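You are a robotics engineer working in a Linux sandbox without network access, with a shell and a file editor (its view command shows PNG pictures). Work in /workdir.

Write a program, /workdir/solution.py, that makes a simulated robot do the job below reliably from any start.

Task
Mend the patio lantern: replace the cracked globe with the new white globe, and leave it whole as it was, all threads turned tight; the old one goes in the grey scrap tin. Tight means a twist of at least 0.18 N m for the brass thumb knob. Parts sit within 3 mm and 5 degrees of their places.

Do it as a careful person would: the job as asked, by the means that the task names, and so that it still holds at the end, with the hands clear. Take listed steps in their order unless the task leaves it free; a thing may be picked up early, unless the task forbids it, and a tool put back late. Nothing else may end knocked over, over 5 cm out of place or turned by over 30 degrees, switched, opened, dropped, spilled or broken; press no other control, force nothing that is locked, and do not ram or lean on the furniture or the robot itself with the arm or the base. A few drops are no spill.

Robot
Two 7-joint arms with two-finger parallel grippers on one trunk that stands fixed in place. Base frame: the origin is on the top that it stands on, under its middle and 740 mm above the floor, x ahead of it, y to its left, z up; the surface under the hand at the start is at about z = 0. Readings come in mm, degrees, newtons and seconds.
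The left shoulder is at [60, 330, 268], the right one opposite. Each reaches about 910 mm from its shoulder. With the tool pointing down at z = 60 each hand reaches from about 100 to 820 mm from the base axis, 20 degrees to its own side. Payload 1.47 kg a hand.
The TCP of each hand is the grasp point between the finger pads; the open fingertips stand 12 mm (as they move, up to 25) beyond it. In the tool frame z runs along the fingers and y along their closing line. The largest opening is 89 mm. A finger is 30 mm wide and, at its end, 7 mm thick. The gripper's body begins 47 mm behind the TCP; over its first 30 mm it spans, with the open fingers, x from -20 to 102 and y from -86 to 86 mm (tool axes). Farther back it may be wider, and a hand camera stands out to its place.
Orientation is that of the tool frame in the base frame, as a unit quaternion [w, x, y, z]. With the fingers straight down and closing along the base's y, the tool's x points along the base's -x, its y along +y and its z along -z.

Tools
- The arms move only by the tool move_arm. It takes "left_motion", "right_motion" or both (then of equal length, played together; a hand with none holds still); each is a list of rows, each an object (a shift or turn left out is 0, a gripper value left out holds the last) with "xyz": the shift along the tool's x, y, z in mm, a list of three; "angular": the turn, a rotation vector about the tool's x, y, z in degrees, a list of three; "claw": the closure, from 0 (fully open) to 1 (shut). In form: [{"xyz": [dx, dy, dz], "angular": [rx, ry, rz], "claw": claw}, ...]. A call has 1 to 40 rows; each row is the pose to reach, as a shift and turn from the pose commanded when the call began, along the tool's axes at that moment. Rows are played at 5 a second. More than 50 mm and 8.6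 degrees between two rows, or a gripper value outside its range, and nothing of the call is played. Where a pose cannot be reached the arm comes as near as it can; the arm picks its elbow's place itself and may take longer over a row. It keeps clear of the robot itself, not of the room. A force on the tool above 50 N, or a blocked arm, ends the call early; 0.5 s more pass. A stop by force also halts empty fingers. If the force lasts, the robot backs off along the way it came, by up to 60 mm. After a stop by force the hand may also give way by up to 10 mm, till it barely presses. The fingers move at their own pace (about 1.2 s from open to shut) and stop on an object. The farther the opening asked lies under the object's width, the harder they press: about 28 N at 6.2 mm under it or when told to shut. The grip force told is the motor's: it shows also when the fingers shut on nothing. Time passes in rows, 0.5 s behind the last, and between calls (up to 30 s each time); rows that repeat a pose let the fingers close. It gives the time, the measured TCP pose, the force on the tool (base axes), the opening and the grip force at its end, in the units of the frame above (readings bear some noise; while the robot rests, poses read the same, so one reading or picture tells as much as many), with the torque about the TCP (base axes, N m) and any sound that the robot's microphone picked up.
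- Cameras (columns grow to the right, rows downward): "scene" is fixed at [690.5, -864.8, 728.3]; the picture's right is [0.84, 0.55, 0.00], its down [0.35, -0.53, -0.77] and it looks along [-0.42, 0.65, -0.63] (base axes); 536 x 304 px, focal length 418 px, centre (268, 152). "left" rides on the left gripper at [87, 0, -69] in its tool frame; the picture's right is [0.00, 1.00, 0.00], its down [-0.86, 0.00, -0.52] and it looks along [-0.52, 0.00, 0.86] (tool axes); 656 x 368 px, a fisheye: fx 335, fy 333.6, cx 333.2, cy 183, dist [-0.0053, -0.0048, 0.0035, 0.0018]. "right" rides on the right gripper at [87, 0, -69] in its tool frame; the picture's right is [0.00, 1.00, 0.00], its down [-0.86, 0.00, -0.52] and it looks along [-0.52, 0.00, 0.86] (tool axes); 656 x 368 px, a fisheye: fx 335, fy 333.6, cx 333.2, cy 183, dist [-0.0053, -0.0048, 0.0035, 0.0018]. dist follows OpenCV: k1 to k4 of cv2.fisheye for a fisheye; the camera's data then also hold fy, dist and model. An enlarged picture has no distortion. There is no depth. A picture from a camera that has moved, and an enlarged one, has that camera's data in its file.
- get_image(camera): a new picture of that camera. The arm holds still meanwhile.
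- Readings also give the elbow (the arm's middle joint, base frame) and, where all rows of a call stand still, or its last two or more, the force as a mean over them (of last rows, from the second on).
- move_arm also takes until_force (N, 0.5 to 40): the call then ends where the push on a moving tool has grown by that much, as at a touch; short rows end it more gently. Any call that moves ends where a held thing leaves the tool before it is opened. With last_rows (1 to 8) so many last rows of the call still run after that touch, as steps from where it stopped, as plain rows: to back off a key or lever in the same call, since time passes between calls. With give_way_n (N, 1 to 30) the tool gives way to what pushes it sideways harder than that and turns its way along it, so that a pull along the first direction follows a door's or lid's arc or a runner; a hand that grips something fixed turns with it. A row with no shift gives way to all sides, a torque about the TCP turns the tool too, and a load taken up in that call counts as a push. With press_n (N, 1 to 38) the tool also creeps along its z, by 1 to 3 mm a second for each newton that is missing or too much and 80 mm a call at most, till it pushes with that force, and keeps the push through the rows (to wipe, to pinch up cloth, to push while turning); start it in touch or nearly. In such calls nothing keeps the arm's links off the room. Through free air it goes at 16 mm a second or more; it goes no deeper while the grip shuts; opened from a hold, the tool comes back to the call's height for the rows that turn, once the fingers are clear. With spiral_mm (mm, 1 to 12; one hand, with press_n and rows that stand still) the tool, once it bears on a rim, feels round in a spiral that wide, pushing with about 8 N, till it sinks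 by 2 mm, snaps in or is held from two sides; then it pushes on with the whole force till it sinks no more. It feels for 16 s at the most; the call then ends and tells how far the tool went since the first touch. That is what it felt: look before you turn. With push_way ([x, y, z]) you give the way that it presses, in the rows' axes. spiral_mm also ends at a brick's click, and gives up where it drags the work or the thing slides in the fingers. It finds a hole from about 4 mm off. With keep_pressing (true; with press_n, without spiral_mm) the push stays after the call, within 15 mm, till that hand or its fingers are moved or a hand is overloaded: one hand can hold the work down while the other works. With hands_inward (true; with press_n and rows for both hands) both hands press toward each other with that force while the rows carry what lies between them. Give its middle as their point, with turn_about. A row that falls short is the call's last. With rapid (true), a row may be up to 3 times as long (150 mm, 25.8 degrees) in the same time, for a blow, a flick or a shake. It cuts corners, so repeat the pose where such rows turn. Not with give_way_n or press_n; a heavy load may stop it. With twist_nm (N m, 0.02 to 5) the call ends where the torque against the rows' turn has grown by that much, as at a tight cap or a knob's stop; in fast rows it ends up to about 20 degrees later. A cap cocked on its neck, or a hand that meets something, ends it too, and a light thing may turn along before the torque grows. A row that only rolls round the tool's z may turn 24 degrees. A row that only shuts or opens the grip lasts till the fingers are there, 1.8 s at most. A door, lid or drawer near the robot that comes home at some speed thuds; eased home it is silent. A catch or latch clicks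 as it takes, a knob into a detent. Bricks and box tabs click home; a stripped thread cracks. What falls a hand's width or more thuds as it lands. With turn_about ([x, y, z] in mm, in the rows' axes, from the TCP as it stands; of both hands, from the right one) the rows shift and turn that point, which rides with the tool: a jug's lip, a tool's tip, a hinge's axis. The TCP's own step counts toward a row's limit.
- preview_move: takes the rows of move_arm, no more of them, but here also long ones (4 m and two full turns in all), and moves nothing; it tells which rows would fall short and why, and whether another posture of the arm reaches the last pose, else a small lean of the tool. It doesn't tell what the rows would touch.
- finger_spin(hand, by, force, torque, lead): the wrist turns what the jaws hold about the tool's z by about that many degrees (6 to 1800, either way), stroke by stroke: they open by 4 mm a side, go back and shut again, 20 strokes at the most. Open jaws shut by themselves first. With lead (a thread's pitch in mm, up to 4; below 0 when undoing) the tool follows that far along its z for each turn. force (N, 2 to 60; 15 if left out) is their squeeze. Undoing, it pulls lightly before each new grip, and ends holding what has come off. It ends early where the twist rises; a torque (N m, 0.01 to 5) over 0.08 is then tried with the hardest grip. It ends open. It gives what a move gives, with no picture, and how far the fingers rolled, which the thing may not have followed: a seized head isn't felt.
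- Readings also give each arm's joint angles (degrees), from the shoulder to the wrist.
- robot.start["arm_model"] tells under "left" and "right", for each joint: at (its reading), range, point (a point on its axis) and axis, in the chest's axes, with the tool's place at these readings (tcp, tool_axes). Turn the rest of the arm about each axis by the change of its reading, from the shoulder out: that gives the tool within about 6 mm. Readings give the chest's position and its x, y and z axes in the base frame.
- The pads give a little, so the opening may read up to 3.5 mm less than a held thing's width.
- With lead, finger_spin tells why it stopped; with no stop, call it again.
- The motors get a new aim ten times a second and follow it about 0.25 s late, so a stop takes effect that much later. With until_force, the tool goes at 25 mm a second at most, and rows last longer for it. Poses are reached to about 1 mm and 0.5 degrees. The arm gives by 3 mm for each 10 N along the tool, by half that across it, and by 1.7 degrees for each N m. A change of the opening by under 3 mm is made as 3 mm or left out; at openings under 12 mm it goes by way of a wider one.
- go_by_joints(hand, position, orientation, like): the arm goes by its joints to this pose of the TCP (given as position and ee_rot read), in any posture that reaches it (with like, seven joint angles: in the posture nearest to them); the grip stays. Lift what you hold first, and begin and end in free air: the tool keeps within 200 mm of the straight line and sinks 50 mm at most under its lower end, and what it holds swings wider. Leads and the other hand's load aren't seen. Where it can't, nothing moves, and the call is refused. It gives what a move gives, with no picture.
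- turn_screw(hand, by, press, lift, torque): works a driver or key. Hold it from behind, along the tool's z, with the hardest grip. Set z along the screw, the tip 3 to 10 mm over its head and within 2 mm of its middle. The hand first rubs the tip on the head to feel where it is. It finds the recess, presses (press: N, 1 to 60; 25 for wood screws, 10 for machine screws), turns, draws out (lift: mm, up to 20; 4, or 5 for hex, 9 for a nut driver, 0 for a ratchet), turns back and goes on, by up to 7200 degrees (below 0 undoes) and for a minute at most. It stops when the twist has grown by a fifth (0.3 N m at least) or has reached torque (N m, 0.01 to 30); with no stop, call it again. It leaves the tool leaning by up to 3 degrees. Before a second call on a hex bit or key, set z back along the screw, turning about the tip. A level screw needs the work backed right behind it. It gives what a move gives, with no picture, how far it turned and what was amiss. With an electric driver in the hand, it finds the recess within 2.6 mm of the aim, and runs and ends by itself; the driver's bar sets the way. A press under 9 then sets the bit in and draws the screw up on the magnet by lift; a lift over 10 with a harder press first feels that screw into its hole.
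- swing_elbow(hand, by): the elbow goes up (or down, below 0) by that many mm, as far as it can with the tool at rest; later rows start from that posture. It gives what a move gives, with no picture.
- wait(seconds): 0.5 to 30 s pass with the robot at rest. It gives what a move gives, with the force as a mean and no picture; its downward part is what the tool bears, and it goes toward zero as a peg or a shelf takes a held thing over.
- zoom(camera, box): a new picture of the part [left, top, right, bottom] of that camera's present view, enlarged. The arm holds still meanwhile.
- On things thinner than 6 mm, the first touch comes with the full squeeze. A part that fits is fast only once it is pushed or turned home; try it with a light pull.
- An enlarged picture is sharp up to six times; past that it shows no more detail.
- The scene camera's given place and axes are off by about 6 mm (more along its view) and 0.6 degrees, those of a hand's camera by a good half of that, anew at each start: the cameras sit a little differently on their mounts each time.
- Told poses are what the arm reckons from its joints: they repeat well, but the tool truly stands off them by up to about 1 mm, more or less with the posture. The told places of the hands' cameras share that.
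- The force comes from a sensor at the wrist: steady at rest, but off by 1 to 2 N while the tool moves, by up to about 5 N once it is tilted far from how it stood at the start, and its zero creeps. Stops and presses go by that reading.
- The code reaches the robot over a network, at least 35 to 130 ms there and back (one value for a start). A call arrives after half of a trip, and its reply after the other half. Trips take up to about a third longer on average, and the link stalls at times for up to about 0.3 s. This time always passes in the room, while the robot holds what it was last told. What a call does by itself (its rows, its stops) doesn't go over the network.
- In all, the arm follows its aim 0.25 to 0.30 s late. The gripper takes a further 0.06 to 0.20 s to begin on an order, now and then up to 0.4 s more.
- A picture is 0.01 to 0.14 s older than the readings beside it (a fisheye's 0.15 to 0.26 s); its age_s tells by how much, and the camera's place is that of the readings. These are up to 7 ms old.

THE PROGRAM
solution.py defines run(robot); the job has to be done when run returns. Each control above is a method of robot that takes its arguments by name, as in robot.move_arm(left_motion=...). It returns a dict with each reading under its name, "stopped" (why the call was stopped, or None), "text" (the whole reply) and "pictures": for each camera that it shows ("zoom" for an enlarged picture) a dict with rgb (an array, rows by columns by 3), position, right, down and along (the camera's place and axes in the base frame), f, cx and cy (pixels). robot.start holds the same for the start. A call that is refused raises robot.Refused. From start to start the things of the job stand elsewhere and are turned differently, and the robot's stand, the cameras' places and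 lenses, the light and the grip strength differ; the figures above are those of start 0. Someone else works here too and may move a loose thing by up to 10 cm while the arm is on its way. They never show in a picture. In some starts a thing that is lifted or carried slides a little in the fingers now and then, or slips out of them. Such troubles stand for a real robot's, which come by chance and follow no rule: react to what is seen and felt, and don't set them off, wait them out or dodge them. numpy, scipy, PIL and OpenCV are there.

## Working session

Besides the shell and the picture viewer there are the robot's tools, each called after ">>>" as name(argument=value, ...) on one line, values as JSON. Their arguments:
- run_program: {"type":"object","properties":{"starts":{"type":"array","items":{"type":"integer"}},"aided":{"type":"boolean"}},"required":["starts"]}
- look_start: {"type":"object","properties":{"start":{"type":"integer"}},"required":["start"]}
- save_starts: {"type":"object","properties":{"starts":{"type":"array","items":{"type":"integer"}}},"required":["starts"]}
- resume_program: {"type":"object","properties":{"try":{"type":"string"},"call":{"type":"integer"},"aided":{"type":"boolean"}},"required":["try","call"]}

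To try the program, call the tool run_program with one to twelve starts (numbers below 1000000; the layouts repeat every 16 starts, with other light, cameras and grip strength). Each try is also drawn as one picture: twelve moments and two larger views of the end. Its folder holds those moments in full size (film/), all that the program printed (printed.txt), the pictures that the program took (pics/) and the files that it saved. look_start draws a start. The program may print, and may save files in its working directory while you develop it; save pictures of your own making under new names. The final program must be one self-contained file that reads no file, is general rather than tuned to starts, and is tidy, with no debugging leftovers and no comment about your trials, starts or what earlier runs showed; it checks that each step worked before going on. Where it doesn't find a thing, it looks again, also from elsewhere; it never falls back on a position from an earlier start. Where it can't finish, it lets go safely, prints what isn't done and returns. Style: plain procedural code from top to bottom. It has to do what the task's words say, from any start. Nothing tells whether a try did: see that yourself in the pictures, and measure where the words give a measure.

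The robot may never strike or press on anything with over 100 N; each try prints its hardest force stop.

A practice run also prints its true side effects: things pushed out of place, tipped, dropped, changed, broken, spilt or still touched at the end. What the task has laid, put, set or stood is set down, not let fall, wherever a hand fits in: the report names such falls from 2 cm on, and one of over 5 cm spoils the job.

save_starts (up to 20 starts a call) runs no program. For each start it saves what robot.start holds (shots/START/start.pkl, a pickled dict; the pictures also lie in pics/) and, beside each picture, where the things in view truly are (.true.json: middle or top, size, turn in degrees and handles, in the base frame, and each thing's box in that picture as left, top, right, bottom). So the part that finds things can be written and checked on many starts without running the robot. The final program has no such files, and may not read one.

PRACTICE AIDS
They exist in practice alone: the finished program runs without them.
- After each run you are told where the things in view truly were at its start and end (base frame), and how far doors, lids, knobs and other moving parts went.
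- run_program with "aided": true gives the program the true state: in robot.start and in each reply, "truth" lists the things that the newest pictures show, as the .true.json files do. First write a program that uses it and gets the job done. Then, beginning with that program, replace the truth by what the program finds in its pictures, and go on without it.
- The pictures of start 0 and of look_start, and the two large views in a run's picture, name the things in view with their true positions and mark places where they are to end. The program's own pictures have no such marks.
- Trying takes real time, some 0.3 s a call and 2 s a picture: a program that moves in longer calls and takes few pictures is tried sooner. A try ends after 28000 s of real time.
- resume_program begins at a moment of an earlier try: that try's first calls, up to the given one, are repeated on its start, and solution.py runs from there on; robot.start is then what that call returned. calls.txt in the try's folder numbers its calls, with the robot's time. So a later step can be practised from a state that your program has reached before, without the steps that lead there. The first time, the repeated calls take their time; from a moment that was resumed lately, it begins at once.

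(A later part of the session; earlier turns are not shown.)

```bash
cd /workdir && cat src/d_fit.py src/e_survey.py src/f_kin.py
```

```text
# ---------------------------------------------------------------- fitting outlines to pictures
# A body is (shape, foot, axis): the name of its section, the middle of its foot and its axis.

REACHES = (2.5, 1.6, 1.0, 0.6, 0.45, 0.45)    # mm within which an edge is sought, round by round
WIDE_REACHES = (6.0, 5.0, 4.0, *REACHES)


def project(view, points):
    """Pixels of points; those behind the camera get a place outside the picture."""
    v = (points - view.at) @ view.axes
    if view.dist is None:
        scale = 1.0 / np.maximum(v[..., 2], 1e-3)
    else:
        r = np.hypot(v[..., 0], v[..., 1]) + 1e-9
        t = np.arctan2(r, v[..., 2])
        scale = t * np.polyval([*view.dist[::-1], 1.0], t * t) / r
    pixels = v[..., :2] * scale[..., None] * view.focal + view.centre
    return np.where(v[..., 2:] > 1.0, pixels, -1e4)


def in_picture(view, pixels, margin=2):
    rows, cols = view.tone.shape[:2]
    return ((pixels >= margin) & (pixels < [cols - margin, rows - margin])).all(-1)


def sample(image, pixels):
    """Image values at an array of pixels of any shape."""
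    flat = pixels.reshape(-1, 2).astype(np.float32)
    padded = np.resize(flat, (len(flat) // 1024 + 1, 1024, 2))
    values = cv2.remap(image, padded, None, cv2.INTER_LINEAR, borderMode=cv2.BORDER_REPLICATE)
    return values.reshape(-1, *image.shape[2:])[:len(flat)].reshape(pixels.shape[:-1] + image.shape[2:])


def solid_of(shape, cache={}):
    """The section as a raster with cells of a quarter millimetre."""
    if shape not in cache:
        raster = np.zeros((620, 210), np.uint8)
        for loop in SECTIONS[shape]:
            cv2.fillPoly(raster, [np.round(np.array(loop) * 4 + [0, 4]).astype(np.int32)], 1)
        cache[shape] = raster.astype(bool)
    return cache[shape]


def hidden(view, points, bodies):
    """Which points are covered by one of the bodies or by the fingers of the camera's hand."""
    way = view.at - points
    rays = points[:, None] + unit(way)[:, None] * np.arange(1.0, 150.0, 1.0)[:, None]
    covered = np.zeros(len(points), bool)
    for shape, foot, axis in bodies:
        z = (rays - foot) @ axis
        r = np.sqrt(np.maximum(((rays - foot) ** 2).sum(-1) - z * z, 0.0))
        cells = np.clip(np.round(z * 4 + 4).astype(int), 0, 619), np.minimum(np.round(r * 4).astype(int), 209)
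        covered |= solid_of(shape)[cells].any(1)
    if view.hand:
        rays = (view.at - unit(way)[:, None] * np.arange(40.0, 145.0, 2.0)[:, None] - view.tcp) @ view.rot
        back, out = tip_reach(view.opening) + 2 - rays[..., 2], abs(rays[..., 1]) - view.opening / 2
        inside = (back > 0) & (abs(rays[..., 0]) < 18) & (out > -1.5) & (out < 10 + 0.6 * back)
        covered |= (inside & (np.arange(40.0, 145.0, 2.0) < np.linalg.norm(way, axis=1)[:, None])).any(1)
    return covered


def outline(view, body, others=(), spacing=2.5):
    """Points and tangents, in the body's own frame, of the edges that the view should show."""
    shape, foot, axis = body
    frame = frame_of(axis)
    eye = (view.at - foot) @ frame
    points, tangents, normals = [], [], []
    for loop in map(np.array, SECTIONS[shape]):
        sides = np.roll(loop, -1, 0) - loop
        outward = unit(sides[:, ::-1] * [1.0, -1.0])
        for k, (r, z) in enumerate(loop):
            nr, nz = unit(outward[k] + outward[k - 1])
            if r > 0 and (r, z) not in SMOOTH.get(shape, ()):
                out = level(np.linspace(0, 360, int(2 * np.pi * r / spacing) + 12, endpoint=False))
                points.append(out * r + [0, 0, z])
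                tangents.append(np.cross([0, 0, 1.0], out))
                normals.append(out * nr + [0, 0, nz])
            nr, nz = outward[k]
            count = int(np.hypot(*sides[k]) / spacing)
            cosine = (nr * r + nz * z - nz * eye[2]) / (nr * np.hypot(*eye[:2]) + 1e-9)
            if nr > 0.5 and count and abs(cosine) < 1:
                rz = loop[k] + np.outer((np.arange(count) + 0.5) / count, sides[k])
                for sign in (-1, 1):
                    out = level(heading(eye) + sign * np.degrees(np.arccos(cosine)))
                    points.append(np.outer(rz[:, 0], out) + np.outer(rz[:, 1], [0, 0, 1]))
                    tangents.append(np.tile(unit(out * sides[k, 0] + [0, 0, sides[k, 1]]), (count, 1)))
                    normals.append(np.tile(out * nr + [0, 0, nz], (count, 1)))
    points, tangents, normals = map(np.vstack, (points, tangents, normals))
    keep = ~hidden(view, foot + (points + 0.5 * normals) @ frame.T, [body, *others])
    return points[keep], tangents[keep]


def edge_normals(view, points, tangents):
    """Pixels of edge points and the edges' normals in the picture."""
    pixels = project(view, points)
    along = unit(project(view, points + 0.2 * tangents) - pixels)
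    return pixels, along[..., ::-1] * [1.0, -1.0]


def nearest_edges(view, pixels, normals, reach):
    """Offset along each normal to the clearest edge within reach pixels, and its contrast."""
    steps = np.arange(-np.ceil(reach) - 1, np.ceil(reach) + 1.1, 0.5)
    line = pixels[:, None] + normals[:, None] * steps[:, None]
    along = normals[:, None, ::-1] * [1.5, -1.5]
    tones = sum(sample(view.tone, line + k * along) for k in (-1, 0, 1)) / 3
    contrast = np.linalg.norm(tones[:, 2:] - tones[:, :-2], axis=-1)
    before, peak, after = contrast[:, :-2], contrast[:, 1:-1], contrast[:, 2:]
    steps = steps[2:-2]
    merit = np.where((peak >= before) & (peak >= after), np.sqrt(peak) * np.exp(-(steps / reach) ** 2), 0.0)
    pick = np.arange(len(pixels)), merit.argmax(1)
    shift = 0.25 * (after[pick] - before[pick]) / (2 * peak[pick] - before[pick] - after[pick] + 1e-9)
    found = (merit[pick] > 0) & in_picture(view, pixels, 4)
    return steps[pick[1]] + np.clip(shift, -0.25, 0.25), np.where(found, peak[pick], 0.0)


def pixel_scale(view, point):
    """Pixels per millimetre at a point."""
    return view.focal[0] / np.linalg.norm(point - view.at)


def remount(view, change):
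    """Shift (first three) and turn (last three, radians) a hand camera in its tool frame."""
    view.at = view.at + view.rot @ change[:3]
    view.axes = Rotation.from_rotvec(view.rot @ change[3:]).as_matrix() @ view.axes


def fit_bodies(views, bodies, slack, others=(), mount_slack=None, reaches=REACHES):
    """Move the bodies till their outlines lie on the pictures' edges.

    slack is how far each may plausibly be off: (sideways mm, upward mm, lean degrees).
    With mount_slack (mm, degrees) the camera's place on the hand is fitted too.
    Returns the bodies, the share of each outline that has an edge, and the camera's change.
    """
    bodies = list(bodies)
    spread = [[s[0], s[0], s[1], np.radians(s[2]), np.radians(s[2])] for s in slack]
    mm, degrees = mount_slack or (1e-6, 1e-6)
    prior = 1.0 / np.concatenate([*spread, [mm] * 3, [np.radians(degrees)] * 3]) ** 2
    total = np.zeros(len(prior))
    for round_, reach in enumerate(reaches):
        if round_ in (0, 2, 5) and round_ < len(reaches) - 1:
            edges = [[outline(v, b, [*others, *(o for o in bodies if o is not b)], 1.5) for b in bodies] for v in views]
        normal, pull = np.diag(prior), -prior * total
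        hits, seen = np.zeros(len(bodies)), np.zeros(len(bodies))
        for view, view_edges in zip(views, edges):
            for k, ((_, foot, axis), (local, tangents)) in enumerate(zip(bodies, view_edges)):
                frame = frame_of(axis)
                points = foot + local @ frame.T
                pixels, normals = edge_normals(view, points, tangents @ frame.T)
                inside = in_picture(view, pixels, 4)
                if inside.sum() < 5:
                    continue
                points, pixels, normals = points[inside], pixels[inside], normals[inside]
                scale = pixel_scale(view, points.mean(0))
                window = max(reach * scale, 1.5)
                offset, contrast = nearest_edges(view, pixels, normals, window)
                slope = np.stack([((project(view, points + 0.1 * e) - pixels) * normals).sum(1) * 10 for e in np.eye(3)], 1)
                jacobian = np.zeros((len(points), len(prior)))
                jacobian[:, 5 * k:5 * k + 3] = slope
                jacobian[:, 5 * k + 3:5 * k + 5] = np.cross(points - foot, slope) @ frame[:, :2]
                if mount_slack:
                    jacobian[:, -6:] = -np.hstack([slope @ view.rot, np.cross(points - view.at, slope) @ view.rot])
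                weight = np.minimum(contrast / CLEAR_EDGE, 1.0) ** 2 / (1 + (2 * offset / window) ** 2) ** 2
                weight = weight / (0.5 * window) ** 2
                normal += jacobian.T @ (jacobian * weight[:, None])
                pull += jacobian.T @ (offset * weight)
                hits[k] += ((contrast > 0.4 * CLEAR_EDGE) & (abs(offset) < max(0.4 * scale, 1.0))).sum()
                seen[k] += len(points)
        step = np.linalg.solve(normal, pull)
        total += step
        for k, (shape, foot, axis) in enumerate(bodies):
            lean = frame_of(axis)[:, :2] @ step[5 * k + 3:5 * k + 5]
            bodies[k] = shape, foot + step[5 * k:5 * k + 3], unit(axis + np.cross(lean, axis))
        if mount_slack:
            for view in views:
                remount(view, step[-6:])
    return bodies, hits / np.maximum(seen, 30), total[-6:]


def world_edges(view, body, others):
    """Points and tangents of a body's edges in the base frame. The tin's axis is its long way."""
    shape, foot, axis = body
    if shape != "tin":
        points, tangents = outline(view, body, others, 4.0)
        return foot + points @ frame_of(axis).T, tangents @ frame_of(axis).T
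    ways = [(axis * TIN[0], np.cross(UP, axis) * TIN[1]), (np.cross(UP, axis) * TIN[1], axis * TIN[0])]
    edges = [(foot + UP * TIN[2] + s * out + f * along, unit(along))
             for along, out in ways for s in (-1, 1) for f in np.linspace(-0.8, 0.8, 25)]
    points, tangents = map(np.array, zip(*edges))
    keep = ~hidden(view, points, others)
    return points[keep], tangents[keep]


def edge_map(view, blur):
    """Strength and direction of the picture's edges, spread over blur pixels."""
    gx, gy = (cv2.Sobel(view.tone, -1, *order, scale=0.125) for order in ((1, 0), (0, 1)))
    spread = cv2.GaussianBlur(np.dstack([(gx * gx - gy * gy).sum(-1), (2 * gx * gy).sum(-1)]), (0, 0), blur)
    return spread * np.float32(np.sqrt(1 + 2 * blur ** 2))


def search(views, bodies, radius, step, others=(), allowed=None):
    """The level shift that lays the bodies' outlines best on edges, and its score from 0 to 1."""
    span = np.arange(-radius, radius + 0.1, step)
    shifts = np.stack(np.meshgrid(span, span, [0.0]), -1).reshape(-1, 3)
    shifts = shifts[np.linalg.norm(shifts, axis=1) <= radius]
    total, seen, whole = np.zeros(len(shifts)), np.zeros(len(shifts)), 0
    for view in views:
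        edges = [world_edges(view, body, [*others, *(o for o in bodies if o is not body)]) for body in bodies]
        points, tangents = map(np.vstack, zip(*edges))
        if len(points) == 0:
            continue
        nx, ny = edge_normals(view, points, tangents)[1].T
        pixels = project(view, points + shifts[:, None])
        found = sample(edge_map(view, max(0.4 * step * pixel_scale(view, points.mean(0)), 0.6)), pixels)
        across = np.sqrt(np.maximum(found[..., 0] * (nx * nx - ny * ny) + found[..., 1] * 2 * nx * ny, 0.0))
        inside = in_picture(view, pixels, 6)
        total += (np.tanh(across / CLEAR_EDGE) * inside).sum(1)
        seen += inside.sum(1)
        whole += len(points)
    score = total / np.maximum(seen, 0.6 * whole + 1) * (allowed(shifts) if allowed else 1.0)
    return shifts[score.argmax()], float(score.max())


def shifted(bodies, shift):
    return [(shape, foot + shift, axis) for shape, foot, axis in bodies]

# ---------------------------------------------------------------- finding things in wide views
# Space is free wherever any view sees wood through it; a thing is a known shape that fills the rest.

CELL = 6.0
GRID = np.stack(np.meshgrid(np.arange(-400, 1200, CELL), np.arange(-900, 900, CELL), indexing="ij"), -1)
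HEIGHTS = (0, 20, 45, 65, 125, 180, 240)


def colour_layers(view):
    """Pictures, from 0 to 1, of what is wood, green, brighter than wood, and not black."""
    light = view.tone.mean(-1)
    warmth = (view.tone[..., 0] - view.tone[..., 1]) / np.interp(light, [4.5, 5.25], [0.36, 0.2])
    _, patches, facts, _ = cv2.connectedComponentsWithStats((warmth > 0.55).astype(np.uint8))
    wood = (patches > 0) & (facts[patches, cv2.CC_STAT_AREA] > 800)
    bright = (light - np.median(light[wood] if wood.any() else light)) / 0.4
    layers = [cv2.blur(cv2.erode(wood.astype(np.float32), np.ones((3, 3))), (3, 3)), -warmth / 0.4, bright, (light - 3.2) / 0.3]
    layers = np.clip(np.dstack(layers), 0.0, 1.0).astype(np.float32)
    return layers * layers[..., 3:]


def carve(views):
    """For each height, maps of what is free, solid, green and bright."""
    layers = [colour_layers(view) for view in views]
    maps = {name: {} for name in ("free", "solid", "green", "bright")}
    for z in HEIGHTS:
        points = np.dstack([GRID, np.full(GRID.shape[:2], z)])
        pixels = [project(view, points) for view in views]
        seen = np.array([sample(layer, p) * in_picture(view, p, 6)[..., None] for view, layer, p in zip(views, layers, pixels)])
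        count = seen[..., 3].sum(0)
        maps["free"][z] = seen[..., 0].max(0)
        maps["solid"][z] = (1.0 - maps["free"][z]) * np.minimum(count / 2, 1.0)
        maps["green"][z], maps["bright"][z] = (seen[..., k].sum(0) / np.maximum(count, 2.0) for k in (1, 2))
    return maps


def ring(radius, *heights):
    return [(*(radius * level(angle)[:2]), z) for z in heights for angle in np.arange(0.0, 360.0, 30.0)]


def frame(x, y, *heights):
    """Points along the sides of a rectangle."""
    along = np.linspace(-1, 1, 7)
    sides = [(f * x, s * y) for f in along for s in (-1, 1)] + [(s * x, f * y) for f in along[1:-1] for s in (-1, 1)]
    return [(*point, z) for z in heights for point in sides]


def on_board(xs, ahead, *heights):
    """Points on the leaflet's leaning board, or that far in front of it."""
    return [(x, -96 + z * 0.577 - ahead, z) for z in heights for x in xs]


# For each thing: the turns to try, the least score, and cues (map, points, power).
TEMPLATES = {
    "lantern": ([0], 0.2, [("green", ring(30, 125) + ring(32, 20), 1), ("solid", ring(32, 20, 125), 2), ("free", ring(64, 20, 125), 2)]),
    "new globe": ([0], 0.1, [("solid", ring(12, 20, 45, 65), 2), ("free", ring(40, 20, 45, 65) + ring(52, 0) + ring(8, 125), 5), ("bright", ring(18, 65), 0.5)]),
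    "tin": (range(0, 180, 5), 0.4, [("solid", frame(62, 47, 20) + frame(30, 20, 0), 4), ("free", frame(82, 67, 20) + frame(30, 20, 125), 2)]),
    "leaflet": (range(0, 360, 3), 0.15, [
        ("solid", on_board(range(-200, 201, 50), -6, 0, 65, 125, 180, 240) + frame(195, 80, 0), 4),
        ("free", frame(224, 110, 0) + on_board((-226, 226), 0, 20, 65, 125, 180, 240) + on_board(range(-200, 201, 50), 16, 0, 20, 240) + on_board((-226, 226), -120, 0), 2),
        ("green", on_board((105, 165), 0, 45, 65), 0.3)]),
}


def match(maps, name, allowed):
    """The best place and turn of a thing among the allowed cells, or None."""
    yaws, least, cues = TEMPLATES[name]
    pad = 48
    padded = {kind: {z: np.pad(layer, pad) for z, layer in maps[kind].items()} for kind, _, _ in cues}
    rows, cols = allowed.shape
    best, found = least, None
    for yaw in yaws:
        score = allowed.astype(np.float32)
        for kind, points, power in cues:
            cells = np.round((np.array(points) @ turn([0, 0, yaw]).T)[:, :2] / CELL).astype(int) + pad
            total = sum(padded[kind][point[2]][i:i + rows, j:j + cols] for point, (i, j) in zip(points, cells))
            score *= (total / len(points)) ** power
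        if score.max() > best:
            best = score.max()
            peak = GRID[np.unravel_index(score.argmax(), score.shape)]
            weight = np.maximum(score - 0.8 * best, 0) * (np.linalg.norm(GRID - peak, axis=-1) < 20)
            found = np.append((GRID * weight[..., None]).sum((0, 1)) / weight.sum(), 0.0), float(yaw), float(best)
    return found


def cells_within(point, radius):
    return np.linalg.norm(GRID - point[:2], axis=-1) < radius

# ---------------------------------------------------------------- the arms' kinematics
# All of these take many postures at once: joints has the shape (n, 7).


def forward(arm, joints):
    """Points on the joint axes, the axes, and the TCP with its rotation."""
    rot, shift = np.tile(np.eye(3), (len(joints), 1, 1)), np.zeros((len(joints), 3))
    points, axes = [], []
    for point, axis, angle in zip(arm.points, arm.axes, np.radians(joints - arm.at).T):
        points.append(rot @ point + shift)
        axes.append(rot @ axis)
        cross = np.cross(np.eye(3), axis)
        rot = rot @ (np.eye(3) + np.sin(angle)[:, None, None] * cross + (1 - np.cos(angle))[:, None, None] * (cross @ cross))
        shift = points[-1] - rot @ point
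    return np.stack(points, 1), np.stack(axes, 1), rot @ arm.model_tcp + shift, rot @ arm.model_rot


def follow(arm, joints, tcp, rot, rounds=3):
    """Joints that reach the poses with the least motion, as the arm moves them, and the miss in mm."""
    lever = 250.0
    for k in range(rounds + 1):
        points, axes, now, now_rot = forward(arm, joints)
        miss = np.hstack([tcp - now, lever * Rotation.from_matrix(rot @ now_rot.transpose(0, 2, 1)).as_rotvec()])
        if k == rounds:
            return joints, np.linalg.norm(miss, axis=1)
        columns = np.concatenate([np.cross(axes, now[:, None] - points), lever * axes], 2)
        damped = columns.transpose(0, 2, 1) @ columns + 100.0 * np.eye(6)
        step = np.degrees(columns @ np.linalg.solve(damped, miss[..., None]))[..., 0]
        step /= np.maximum(abs(step).max(1, keepdims=True) / 25.0, 1.0)
        joints = np.clip(joints + step, *arm.limits.T)


def make_arm(hand, start):
    model = start["arm_model"][hand]
    chest, tilt = np.array(start["chest position"]), np.array(start["chest axes"])
    return SimpleNamespace(
        hand=hand, side=1.0 if hand == "left" else -1.0, at=np.array(model["at"]), limits=np.array(model["range"]),
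        points=np.array(model["point"]) @ tilt + chest, axes=unit(np.array(model["axis"]) @ tilt),
        model_tcp=np.array(model["tcp"]) @ tilt + chest,
        model_rot=Rotation.from_matrix((np.array(model["tool_axes"]) @ tilt).T).as_matrix(),
        aim=np.array(start[hand + "_position"], float), aim_rot=from_quat(start[hand + "_ee_rot"]),
        mount=np.zeros(6), zero=np.zeros(3), zero_twist=0.0, holds=None, grip=None, width=0.0)


def link_balls(arm, joints):
    """Centres (n, m, 3) and radii (m) of balls that cover the arm: six for the upper arm, then elbow to wrist."""
    points, axes, _, _ = forward(arm, joints)
    shoulder, upper, elbow, wrist, flange = (points[:, k] for k in (1, 2, 3, 5, 6))
    knee = wrist - axes[:, 4] * ((wrist - elbow) * axes[:, 4]).sum(1, keepdims=True)
    inward = -arm.side * axes[:, 1]
    centres = [shoulder + f * (upper - shoulder) + mm * inward for f, mm in ((0, 0), (0, 62), (0.28, 55), (0.45, 10), (0.7, 0), (1, 0))]
    centres += [elbow] + [knee + f * (wrist - knee) for f in (0.2, 0.4, 0.6, 0.8, 1.0)] + [(wrist + flange) / 2, flange]
    return np.stack(centres, 1), np.array([65, 58, 60, 65, 60, 70, 90, 75, 55, 60, 70, 70, 65, 55.0])


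def natural_joints(arm, tcp, rot):
    """The elbow-up postures for poses, and by how many mm they miss."""
    azimuth = heading(tcp - arm.points[1])
    seed = np.tile([0.0, 0.0, 0.0, 80.0, 0.0, 80.0, 0.0], (len(tcp), 1))
    seed[:, 0], seed[:, 6] = -arm.side * azimuth, arm.side * wrap(yaw_of(rot) - azimuth)
    return follow(arm, seed, tcp, rot, 12)


def drift_of(arm, joints):
    """How far, in mm, the arm in these postures is from its natural ones; and those."""
    natural, _ = natural_joints(arm, *forward(arm, joints)[2:])
    return np.linalg.norm(link_balls(arm, joints)[0] - link_balls(arm, natural)[0], axis=-1).max(1), natural


def is_flipped(joints):
    """Whether the elbow or the wrist has gone through its straight position."""
    return joints[3] < 12 or joints[5] < -10 or abs(joints[4]) > 130


def hand_balls(opening):
    """Balls (x, y, z, radius in the tool frame) that cover gripper and camera; fingers first."""
    y, tip = opening / 2, tip_reach(opening)
    balls = [(x, s * (y + 4), tip - 8, 8) for x in (-8, 8) for s in (-1, 1)]
    balls += [(0, s * (y + 6), tip - 32, 16) for s in (-1, 1)] + [(0, s * (y + 20), tip - 62, 22) for s in (-1, 1)]
    balls += [(0, s * 28, -95, 42) for s in (-1, 1)] + [(0, 0, -135, 50), (87, 0, -72, 24), (68, 0, -105, 30)]
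    return np.array(balls, float)
```

```bash
cd /workdir && cat src/g_motion.py src/h_plan.py
```

```text
# ---------------------------------------------------------------- moving and looking
# A pose is (tcp, rot). arm.aim and arm.aim_rot follow the pose that the arm was last told.

GIVE = np.array([0.15, 0.15, 0.3])    # mm that the upright tool yields for each newton


class Mishap(Exception):
    """A step went wrong and can be tried again. Its arguments: what happened, then the things that are in doubt."""


class Failure(Exception):
    """The job cannot go on."""


def call(job, name, **arguments):
    try:
        reply = getattr(job.robot, name)(**arguments)
    except job.robot.Refused as refusal:
        raise Mishap("%s was refused: %s" % (name, refusal))
    job.now.update(reply)
    return reply


def reading(job, arm, name):
    return np.array(job.now[arm.hand + "_" + name], float)


def pose_of(job, arm):
    return reading(job, arm, "position"), from_quat(job.now[arm.hand + "_ee_rot"])


def claw_for(opening):
    return float(np.interp(opening, [0, 12.9, 26.9, 44.6, 58, 70.8, 88.8], [1, 0.85, 0.7, 0.5, 0.35, 0.2, 0]))


def line(start, end, mm, degrees=8.0):
    """Poses on the straight way from start (left out) to end."""
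    swing = Rotation.from_matrix(start[1].T @ end[1]).as_rotvec(degrees=True)
    count = int(np.ceil(max(np.linalg.norm(end[0] - start[0]) / mm, np.linalg.norm(swing) / degrees, 1)))
    return [(start[0] + (end[0] - start[0]) * f, start[1] @ turn(swing * f)) for f in np.arange(1, count + 1) / count]


def rows_for(arm, poses, opening=None):
    claw = {} if opening is None else {"claw": claw_for(opening)}
    return [{"xyz": ((tcp - arm.aim) @ arm.aim_rot).tolist(), **claw,
             "angular": Rotation.from_matrix(arm.aim_rot.T @ rot).as_rotvec(degrees=True).tolist()} for tcp, rot in poses]


def play(job, arm, poses, opening=None, **options):
    """Move through the poses. Tells whether the last one was reached without a stop."""
    for first in range(0, len(poses), 40):
        chunk = poses[first:first + 40]
        reply = call(job, "move_arm", **{arm.hand + "_motion": rows_for(arm, chunk, opening)}, **options)
        arm.aim, arm.aim_rot = chunk[-1]
        if reply["stopped"] or "out of reach" in reply["text"]:
            arm.aim, arm.aim_rot = pose_of(job, arm)
            return False
    return True


def move(job, arm, tcp, rot=None, mm=35.0, rest=0, opening=None, **options):
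    """Move straight to a pose and stay there for rest rows."""
    end = np.array(tcp, float), arm.aim_rot if rot is None else rot
    return play(job, arm, line((arm.aim, arm.aim_rot), end, mm) + [end] * rest, opening, **options)


def settle(job, arm, tcp, rot=None, tries=3):
    """Come down onto a pose in free air, and again while the readings show a miss."""
    rot = arm.aim_rot if rot is None else rot
    for _ in range(tries):
        play(job, arm, line((arm.aim, arm.aim_rot), (tcp + 4 * UP, rot), 35.0) + [(tcp, rot)] * 2)
        now, now_rot = pose_of(job, arm)
        lean = Rotation.from_matrix(now_rot @ arm.aim_rot.T).as_rotvec(degrees=True)
        arm.aim, arm.aim_rot = arm.aim + 0.75 * (now - arm.aim), turn(0.75 * lean) @ arm.aim_rot
        if np.linalg.norm((now - tcp) * [1, 1, 0.5]) < 0.5:
            break
    arm.zero, arm.zero_twist = reading(job, arm, "wrist_force"), reading(job, arm, "wrist_torque")[2]


def felt(job, arm):
    """The force on the tool, less what it read when it last settled in free air."""
    return reading(job, arm, "wrist_force") - arm.zero


def set_fingers(job, arm, opening):
    call(job, "move_arm", **{arm.hand + "_motion": [{"claw": claw_for(opening)}]})


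def go_by_joints(job, arm, tcp, rot, joints=None):
    """Go to a pose in a given posture, or else in the natural one."""
    joints = natural_joints(arm, tcp[None], rot[None])[0][0] if joints is None else joints
    call(job, "go_by_joints", hand=arm.hand, position=tcp.tolist(), orientation=to_quat(rot), like=joints.tolist())
    arm.aim, arm.aim_rot = pose_of(job, arm)


def straighten(job, arm):
    """Swing the elbow toward its natural place as far as it will go, in steps so short that the tool hardly moves."""
    tcp, rot, before = arm.aim, arm.aim_rot, np.inf
    while True:
        joints = reading(job, arm, "joint angles")[None]
        if is_flipped(joints[0]):
            raise Mishap("the arm is in an awkward posture")
        (drift,), natural = drift_of(arm, joints)
        if not 25 < drift < before - 3:
            return
        step, before = (natural - joints) * min(25.0 / abs(natural - joints).max(), 1.0), drift
        try:
            go_by_joints(job, arm, tcp, rot, follow(arm, joints + step, tcp[None], rot[None])[0][0])
        except Mishap:
            return


def view_from(job, picture, arm=None):
    """A picture with its camera's data, ready for measuring."""
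    view = SimpleNamespace(
        at=np.array(picture["position"], float), axes=unit(np.array([picture[k] for k in ("right", "down", "along")])).T,
        dist=picture.get("dist"), focal=np.array([picture["f"], picture.get("fy", picture["f"])]),
        centre=np.array([picture["cx"], picture["cy"]]), rgb=picture["rgb"], hand=arm and arm.hand,
        tone=cv2.GaussianBlur(np.log(picture["rgb"].astype(np.float32) + 20), (0, 0), 1.0))
    if arm:
        view.tcp, view.rot = pose_of(job, arm)
        view.opening = float(reading(job, arm, "opening"))
        remount(view, arm.mount)
    return view


def look(job, arm=None):
    """A wide view from a hand's camera, or from the scene camera."""
    camera = arm.hand if arm else "scene"
    return view_from(job, call(job, "get_image", camera=camera)["pictures"][camera], arm)


def look_closely(job, arm, bodies, margin):
    """An enlarged view of the bodies with a margin round them."""
    rims = [foot + np.array(ring(bulk(shape)[0] + margin, 0, bulk(shape)[1])) @ frame_of(axis).T for shape, foot, axis in bodies]
    rows, cols = job.robot.start["pictures"][arm.hand]["rgb"].shape[:2]
    pixels = np.clip(project(view_from_mount(job, arm), np.vstack(rims)), 0, [cols, rows])
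    half = np.clip(np.ptp(pixels, axis=0).max() / 2, 30, rows / 2 - 1)
    middle = np.clip((pixels.min(0) + pixels.max(0)) / 2, half, [cols - half, rows - half])
    box = np.concatenate([middle - half, middle + half]).tolist()
    return view_from(job, call(job, "zoom", camera=arm.hand, box=box)["pictures"]["zoom"], arm)


def view_from_mount(job, arm):
    """Where the hand's camera now is, without a picture."""
    start = job.robot.start
    view = view_from(job, start["pictures"][arm.hand])
    tcp, rot = pose_of(job, arm)
    change = rot @ from_quat(start[arm.hand + "_ee_rot"]).T
    view.at, view.axes = tcp + change @ (view.at - start[arm.hand + "_position"]), change @ view.axes
    return view


def unfold(job):
    """Raise both hands apart, turning their cameras outward."""
    ways = {}
    for arm in job.arms:
        tcp, rot = arm.aim + [0, 0, max(420 - arm.aim[2], 10)], arm.aim_rot
        end = np.array([400.0, 230.0 * arm.side, 480.0])
        unwind = arm.side * reading(job, arm, "joint angles")[6]
        ways[arm.hand] = [(arm.aim + (tcp - arm.aim) * f, rot) for f in np.linspace(0.2, 1, 5)]
        ways[arm.hand] += [(tcp + (end - tcp) * f, rot @ turn([0, 0, unwind * f])) for f in np.linspace(0.05, 1, 20)]
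    call(job, "move_arm", **{arm.hand + "_motion": rows_for(arm, ways[arm.hand]) for arm in job.arms})
    for arm in job.arms:
        arm.aim, arm.aim_rot = pose_of(job, arm)


def roll(job, arm, degrees, step=23.0, **options):
    """Turn the tool about its own axis; positive screws in."""
    count = int(np.ceil(abs(degrees) / step))
    return play(job, arm, [(arm.aim, arm.aim_rot @ turn([0, 0, degrees * (k + 1) / count])) for k in range(count)], **options)


def wrist_of(arm):
    """How far the camera is turned from the arm's own direction; it falls as the hand screws in."""
    return wrap(yaw_of(arm.aim_rot) - azimuth_of(arm, arm.aim))

# ---------------------------------------------------------------- keeping clear

MARGIN = 25.0
WRISTS = np.arange(-135.0, 136.0, 15.0)    # turns of the camera away from the arm's own direction
FAIR = 4.0                                 # a pose that costs less needs no second thought
BLOCKED = 18.0                             # and one that costs more is not tried


def bulk(shape):
    """Radius and height of the cylinder round a shape."""
    return np.vstack(SECTIONS[shape]).max(0)


def middle_of(body):
    shape, foot, axis = body
    return foot + axis * bulk(shape)[1] / 2


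def reversed_body(body):
    shape, foot, axis = body
    return shape, foot + axis * bulk(shape)[1], -axis


def resting_body(shape, place, axis):
    """The body with this axis that has its middle over a place and its lowest point as high as that."""
    radii, heights = np.vstack(SECTIONS[shape]).T
    lowest = (heights * axis[2] - radii * np.hypot(*axis[:2])).min()
    return shape, place - axis * [1, 1, 0] * heights.max() / 2 - UP * lowest, axis


def outside(*excess):
    """Signed distance to a block, from how far points lie beyond its faces."""
    excess = np.stack(excess, -1)
    return np.linalg.norm(np.maximum(excess, 0), axis=-1) + np.minimum(excess.max(-1), 0)


def cylinder_gap(points, foot, axis, radius, height):
    z = (points - foot) @ axis
    r = np.sqrt(np.maximum(((points - foot) ** 2).sum(-1) - z * z, 0.0))
    return outside(r - radius, abs(z - height / 2) - height / 2)


def ball_gap(points, centres, radii):
    return (np.linalg.norm(points[..., None, :] - centres, axis=-1) - radii).min(-1)


def thing_gap(job, points, skip=()):
    """Distance from points to the nearest thing on the table, or to the robot's feet and mast."""
    gaps = [cylinder_gap(points, foot, axis, *bulk(shape)) for name, (shape, foot, axis) in job.parts.items() if name not in skip]
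    gaps += [cylinder_gap(points, arm.points[1] * [1, 1, 0], UP, 62, 230) for arm in job.arms]
    gaps.append(cylinder_gap(points, np.zeros(3), UP, 62, 130))
    gaps.append(cylinder_gap(points, np.array([-15.0, 0, 100]), unit(np.array([-135.0, 0, 650])), 32, 700))
    if job.tin and "tin" not in skip:
        _, foot, way = job.tin
        gaps.append(outside(*np.moveaxis(abs((points - foot + 10 * UP) @ np.column_stack([way, np.cross(UP, way), UP])) - TIN, -1, 0)))
    if job.leaflet:
        foot, yaw = job.leaflet
        x, y, z = np.moveaxis((points - foot) @ turn([0, 0, yaw]), -1, 0)
        gaps.append(outside(abs(x) - 210, np.maximum.reduce([0.5 * z - 0.866 * (y + 96), y + 0.147 * z - 96, z - 265])) - 8)
    return np.min(gaps, axis=0)


def beyond(hull, points):
    """How far points lie outside a convex hull on the table."""
    return (points[..., :2] @ hull.equations[:, :2].T + hull.equations[:, 2]).max(-1)


def load_balls(arm):
    """Points round both ends of the held part, in the tool frame, with radius 0."""
    if not arm.holds:
        return np.zeros((0, 4))
    shape, foot, axis = arm.grip
    radius, height = bulk(shape)
    points = foot + np.array(ring(radius, 0, height))[::2] @ frame_of(axis).T
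    return np.column_stack([points, np.zeros(len(points))])


def posture_cost(job, arm, joints, opening, skip, load):
    """For postures: how near each comes to anything, to a joint's end, or to a straight elbow or wrist. 0 is best."""
    _, _, tcp, rot = forward(arm, joints)
    links, link_radii = link_balls(arm, joints)
    local = np.vstack([load, hand_balls(opening)])
    hand = tcp[:, None] + local[:, :3] @ rot.transpose(0, 2, 1)
    centres, radii = np.hstack([hand, links[:, 6:]]), np.append(local[:, 3], link_radii[6:])

    other = next(a for a in job.arms if a is not arm)
    other_links, other_radii = link_balls(other, reading(job, other, "joint angles")[None])
    other_hand = hand_balls(89.0)
    other_centres = np.vstack([other_links[0], other.aim + other_hand[:, :3] @ other.aim_rot.T])
    over_table = centres[..., 2] + np.repeat([5, 40, 0], [len(load), 8, len(radii) - len(load) - 8])    # load and fingers may be low
    gap = np.min([thing_gap(job, centres, skip), ball_gap(centres, other_centres, np.append(other_radii, other_hand[:, 3])),
                  15 - beyond(job.room, centres), over_table], axis=0)
    own = ball_gap(hand, links[:, None, :7], link_radii[:7]) - local[:, 3]
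    gap = np.minimum((gap - radii).min(1), own.min(1))

    slack = np.minimum(joints - arm.limits[:, 0], arm.limits[:, 1] - joints).min(1)
    excess = [(MARGIN - gap) / 10, (10 - slack) / 5, (65 - joints[:, 3]) / 20, (abs(joints[:, 4]) - 90) / 10, (15 - joints[:, 5]) / 5]
    return (np.maximum(excess, 0) ** 2).sum(0)


def pose_cost(job, arm, tcp, rot, opening, skip=(), load=np.zeros((0, 4))):
    """The cost of an array of poses in their natural postures."""
    shape = tcp.shape[:-1]
    joints, miss = natural_joints(arm, tcp.reshape(-1, 3), np.broadcast_to(rot, shape + (3, 3)).reshape(-1, 3, 3))
    swung = np.maximum(abs(joints[:, 2]) - 30, 0) / 15
    return (posture_cost(job, arm, joints, opening, skip, load) + miss ** 2 + swung ** 2).reshape(shape)


def azimuth_of(arm, point):
    return heading(point - arm.points[1])


def cheapest_way(cost, start, end):
    """The cheapest chain of neighbouring cells from start to end."""
    total = np.full(cost.shape, np.inf)
    total[start] = 0.0
    for _ in range(2 * sum(cost.shape)):
        total = np.minimum(total, minimum_filter(total, 3, mode="nearest") + cost)
    way = [end]
    while way[-1] != start:
        corner = np.maximum(np.array(way[-1]) - 1, 0)
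        around = total[tuple(slice(low, cell + 2) for low, cell in zip(corner, way[-1]))]
        way.append(tuple(corner + np.unravel_index(around.argmin(), around.shape)))
    return tuple(np.array(way[::-1]).T)


def route_through(job, arm, corners, tcp, rot, opening):
    """The cost and the poses of the best way through corners (azimuth, radius, wrist, tilt); it may rise, sink and bend."""
    steps = [corners[0]]
    for a, b in zip(corners, corners[1:]):
        length = np.hypot(np.radians(b[0] - a[0]) * max(a[1], b[1]), b[1] - a[1])
        steps += [*np.linspace(a, b, int(max(length / 30, *abs(b - a)[2:] / 12)) + 3)[1:]]
    azimuth, radius, wrist, tilt = np.array(steps).T[..., None, None]
    bends = np.arange(-3, 4)[:, None] * min(4.0 * len(steps), 50.0)
    bulge = np.sin(np.linspace(0, np.pi, len(steps)))[:, None, None]
    load = load_balls(arm)
    floor = min(arm.aim[2], tcp[2], (22 - load[:, :3] @ rot[2]).max() if arm.holds else np.inf)
    heights = np.unique([*np.arange(floor, 520, 25.0), arm.aim[2], tcp[2]])
    places = arm.points[1] * [1, 1, 0] + level(azimuth) * (radius + bends * bulge)[..., None] + UP * heights[:, None]
    rots = tool_down(azimuth + wrist, tilt)
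    cost = pose_cost(job, arm, places, rots, opening, [arm.holds], load) + 0.02 + 0.0008 * heights + 0.0004 * abs(bends)
    way = cheapest_way(cost, *((k, 3, int(np.searchsorted(heights, z))) for k, z in ((0, arm.aim[2]), (len(steps) - 1, tcp[2]))))

    points = np.vstack([arm.aim, places[way], tcp])
    points = (points[:-2] + 4 * points[1:-1] + points[2:]) / 6
    poses = [(arm.aim, arm.aim_rot), *zip(points[1:-1], rots[way[0][1:-1], 0, 0]), (tcp, rot)]
    return float(cost[way].sum()), [pose for a, b in zip(poses, poses[1:]) for pose in line(a, b, 45.0)]


def route(job, arm, tcp, rot, opening):
    """Poses that lead round the shoulder to a pose, clear of things and low."""
    first, last = (np.array([azimuth_of(arm, p), np.linalg.norm((p - arm.points[1])[:2]), wrap(yaw_of(r) - azimuth_of(arm, p)), tilt_of(r)])
                   for p, r in ((arm.aim, arm.aim_rot), (tcp, rot)))
    plans = [[first, last]]
    if max(first[3], last[3]) > 10:    # with the tool upright on the way
        plans.append([first, first * [1, 1, 1, 0], last * [1, 1, 1, 0], last])
    if arm.holds and abs(first[2] - last[2]) > 30:    # turning at the lower end
        plans.append([first, np.append(first[:2], last[2:]) if arm.aim[2] < tcp[2] else np.append(last[:2], first[2:]), last])
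    _, poses = min((route_through(job, arm, corners, tcp, rot, opening) for corners in plans), key=lambda found: found[0])
    cost = pose_cost(job, arm, *map(np.array, zip((arm.aim, arm.aim_rot), *poses)), opening, [arm.holds], load_balls(arm))
    if cost.max() > max(BLOCKED, cost[0] + FAIR):
        raise Mishap("there is no clear way for the arm")
    return poses


def parts_on_lantern(job):
    return [name for name, (_, foot, _) in job.parts.items()
            if np.linalg.norm((foot - job.parts["base"][1])[:2]) < 12 and all(arm.holds != name for arm in job.arms)]


def slant_of(arm):
    """The tool's tilt at which the held part is upright."""
    return np.degrees(np.arctan2(arm.grip[2][0], -arm.grip[2][2]))


def stances(job, arm, name, foot):
    """For each tilt that the part allows: the cost and best tool rotation to hold it standing at foot and to lift it."""
    width, height, depth, tilts = GRIPS[PARTS[name][0]]
    skip, rise = [name, "tin"] if foot[2] > 2 else [name], 60.0
    if foot[2] > 30:
        skip, rise = parts_on_lantern(job) + [name], POST_TOP + 12 - foot[2]
    if arm.holds:
        tilts = [slant_of(arm)]
    tilts = np.array(tilts, float)[:, None]
    rots = tool_down(azimuth_of(arm, foot) + WRISTS, tilts)
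    tcps = foot + UP * (height + np.array([0, rise])[:, None, None, None]) - depth * rots[..., 2]
    cost = pose_cost(job, arm, tcps, rots, min(width + 30, 89), skip).sum(0) + (WRISTS / 150) ** 2 + (tilts / 40) ** 2
    return cost.min(1), rots[np.arange(len(rots)), cost.argmin(1)]


def best_grip(job, arms, name, *feet):
    """The cheapest way for one of the arms to hold a part at all these places: cost, arm and rotations."""
    choices = []
    for arm in arms:
        costs, rots = zip(*(stances(job, arm, name, foot) for foot in feet))
        k = np.sum(costs, axis=0).argmin()
        choices.append((float(np.sum(costs, axis=0)[k]), arm, [r[k] for r in rots]))
    return min(choices, key=lambda choice: choice[0])


def free_swing(job, arm):
    """The widest range of WRISTS through which the hand can turn the knob, and the cost there."""
    foot = job.parts["base"][1]
    tcps = foot + UP * np.array([168.0, 185.0])[:, None, None] + np.zeros((len(WRISTS), 3))
    cost = pose_cost(job, arm, tcps, tool_down(azimuth_of(arm, foot) + WRISTS), 45.0, parts_on_lantern(job)).max(0)
    low = high = (cost + (WRISTS / 150) ** 2).argmin()
    free = np.append(cost < cost[low] + 1.0, False)
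    while free[low - 1]:
        low -= 1
    while free[high + 1]:
        high += 1
    return WRISTS[low], WRISTS[high], float(cost[low:high + 1].min())


def free_spots(job, name, *near):
    """Places on the table where a part can stand well apart from the rest, the handiest first."""
    spots = np.dstack([GRID, np.zeros(GRID.shape[:2])])[::4, ::4][job.table[::4, ::4]]
    gap = thing_gap(job, spots + UP * 20, [name]) - bulk(PARTS[name][0])[0]
    way = sum(np.linalg.norm((spots - point)[:, :2], axis=1) for point in near) / len(near)
    reach = np.linalg.norm((spots - job.worker.points[1])[:, :2], axis=1)
    order = np.argsort(way + 6 * np.maximum(60 - gap, 0) + 20 * np.maximum(abs(reach - 450) - 175, 0))
    chosen = []
    for spot in spots[order][gap[order] > 30]:
        if len(chosen) < 20 and all(np.linalg.norm(spot - other) > 50 for other in chosen):
            chosen.append(spot)
    return chosen
```

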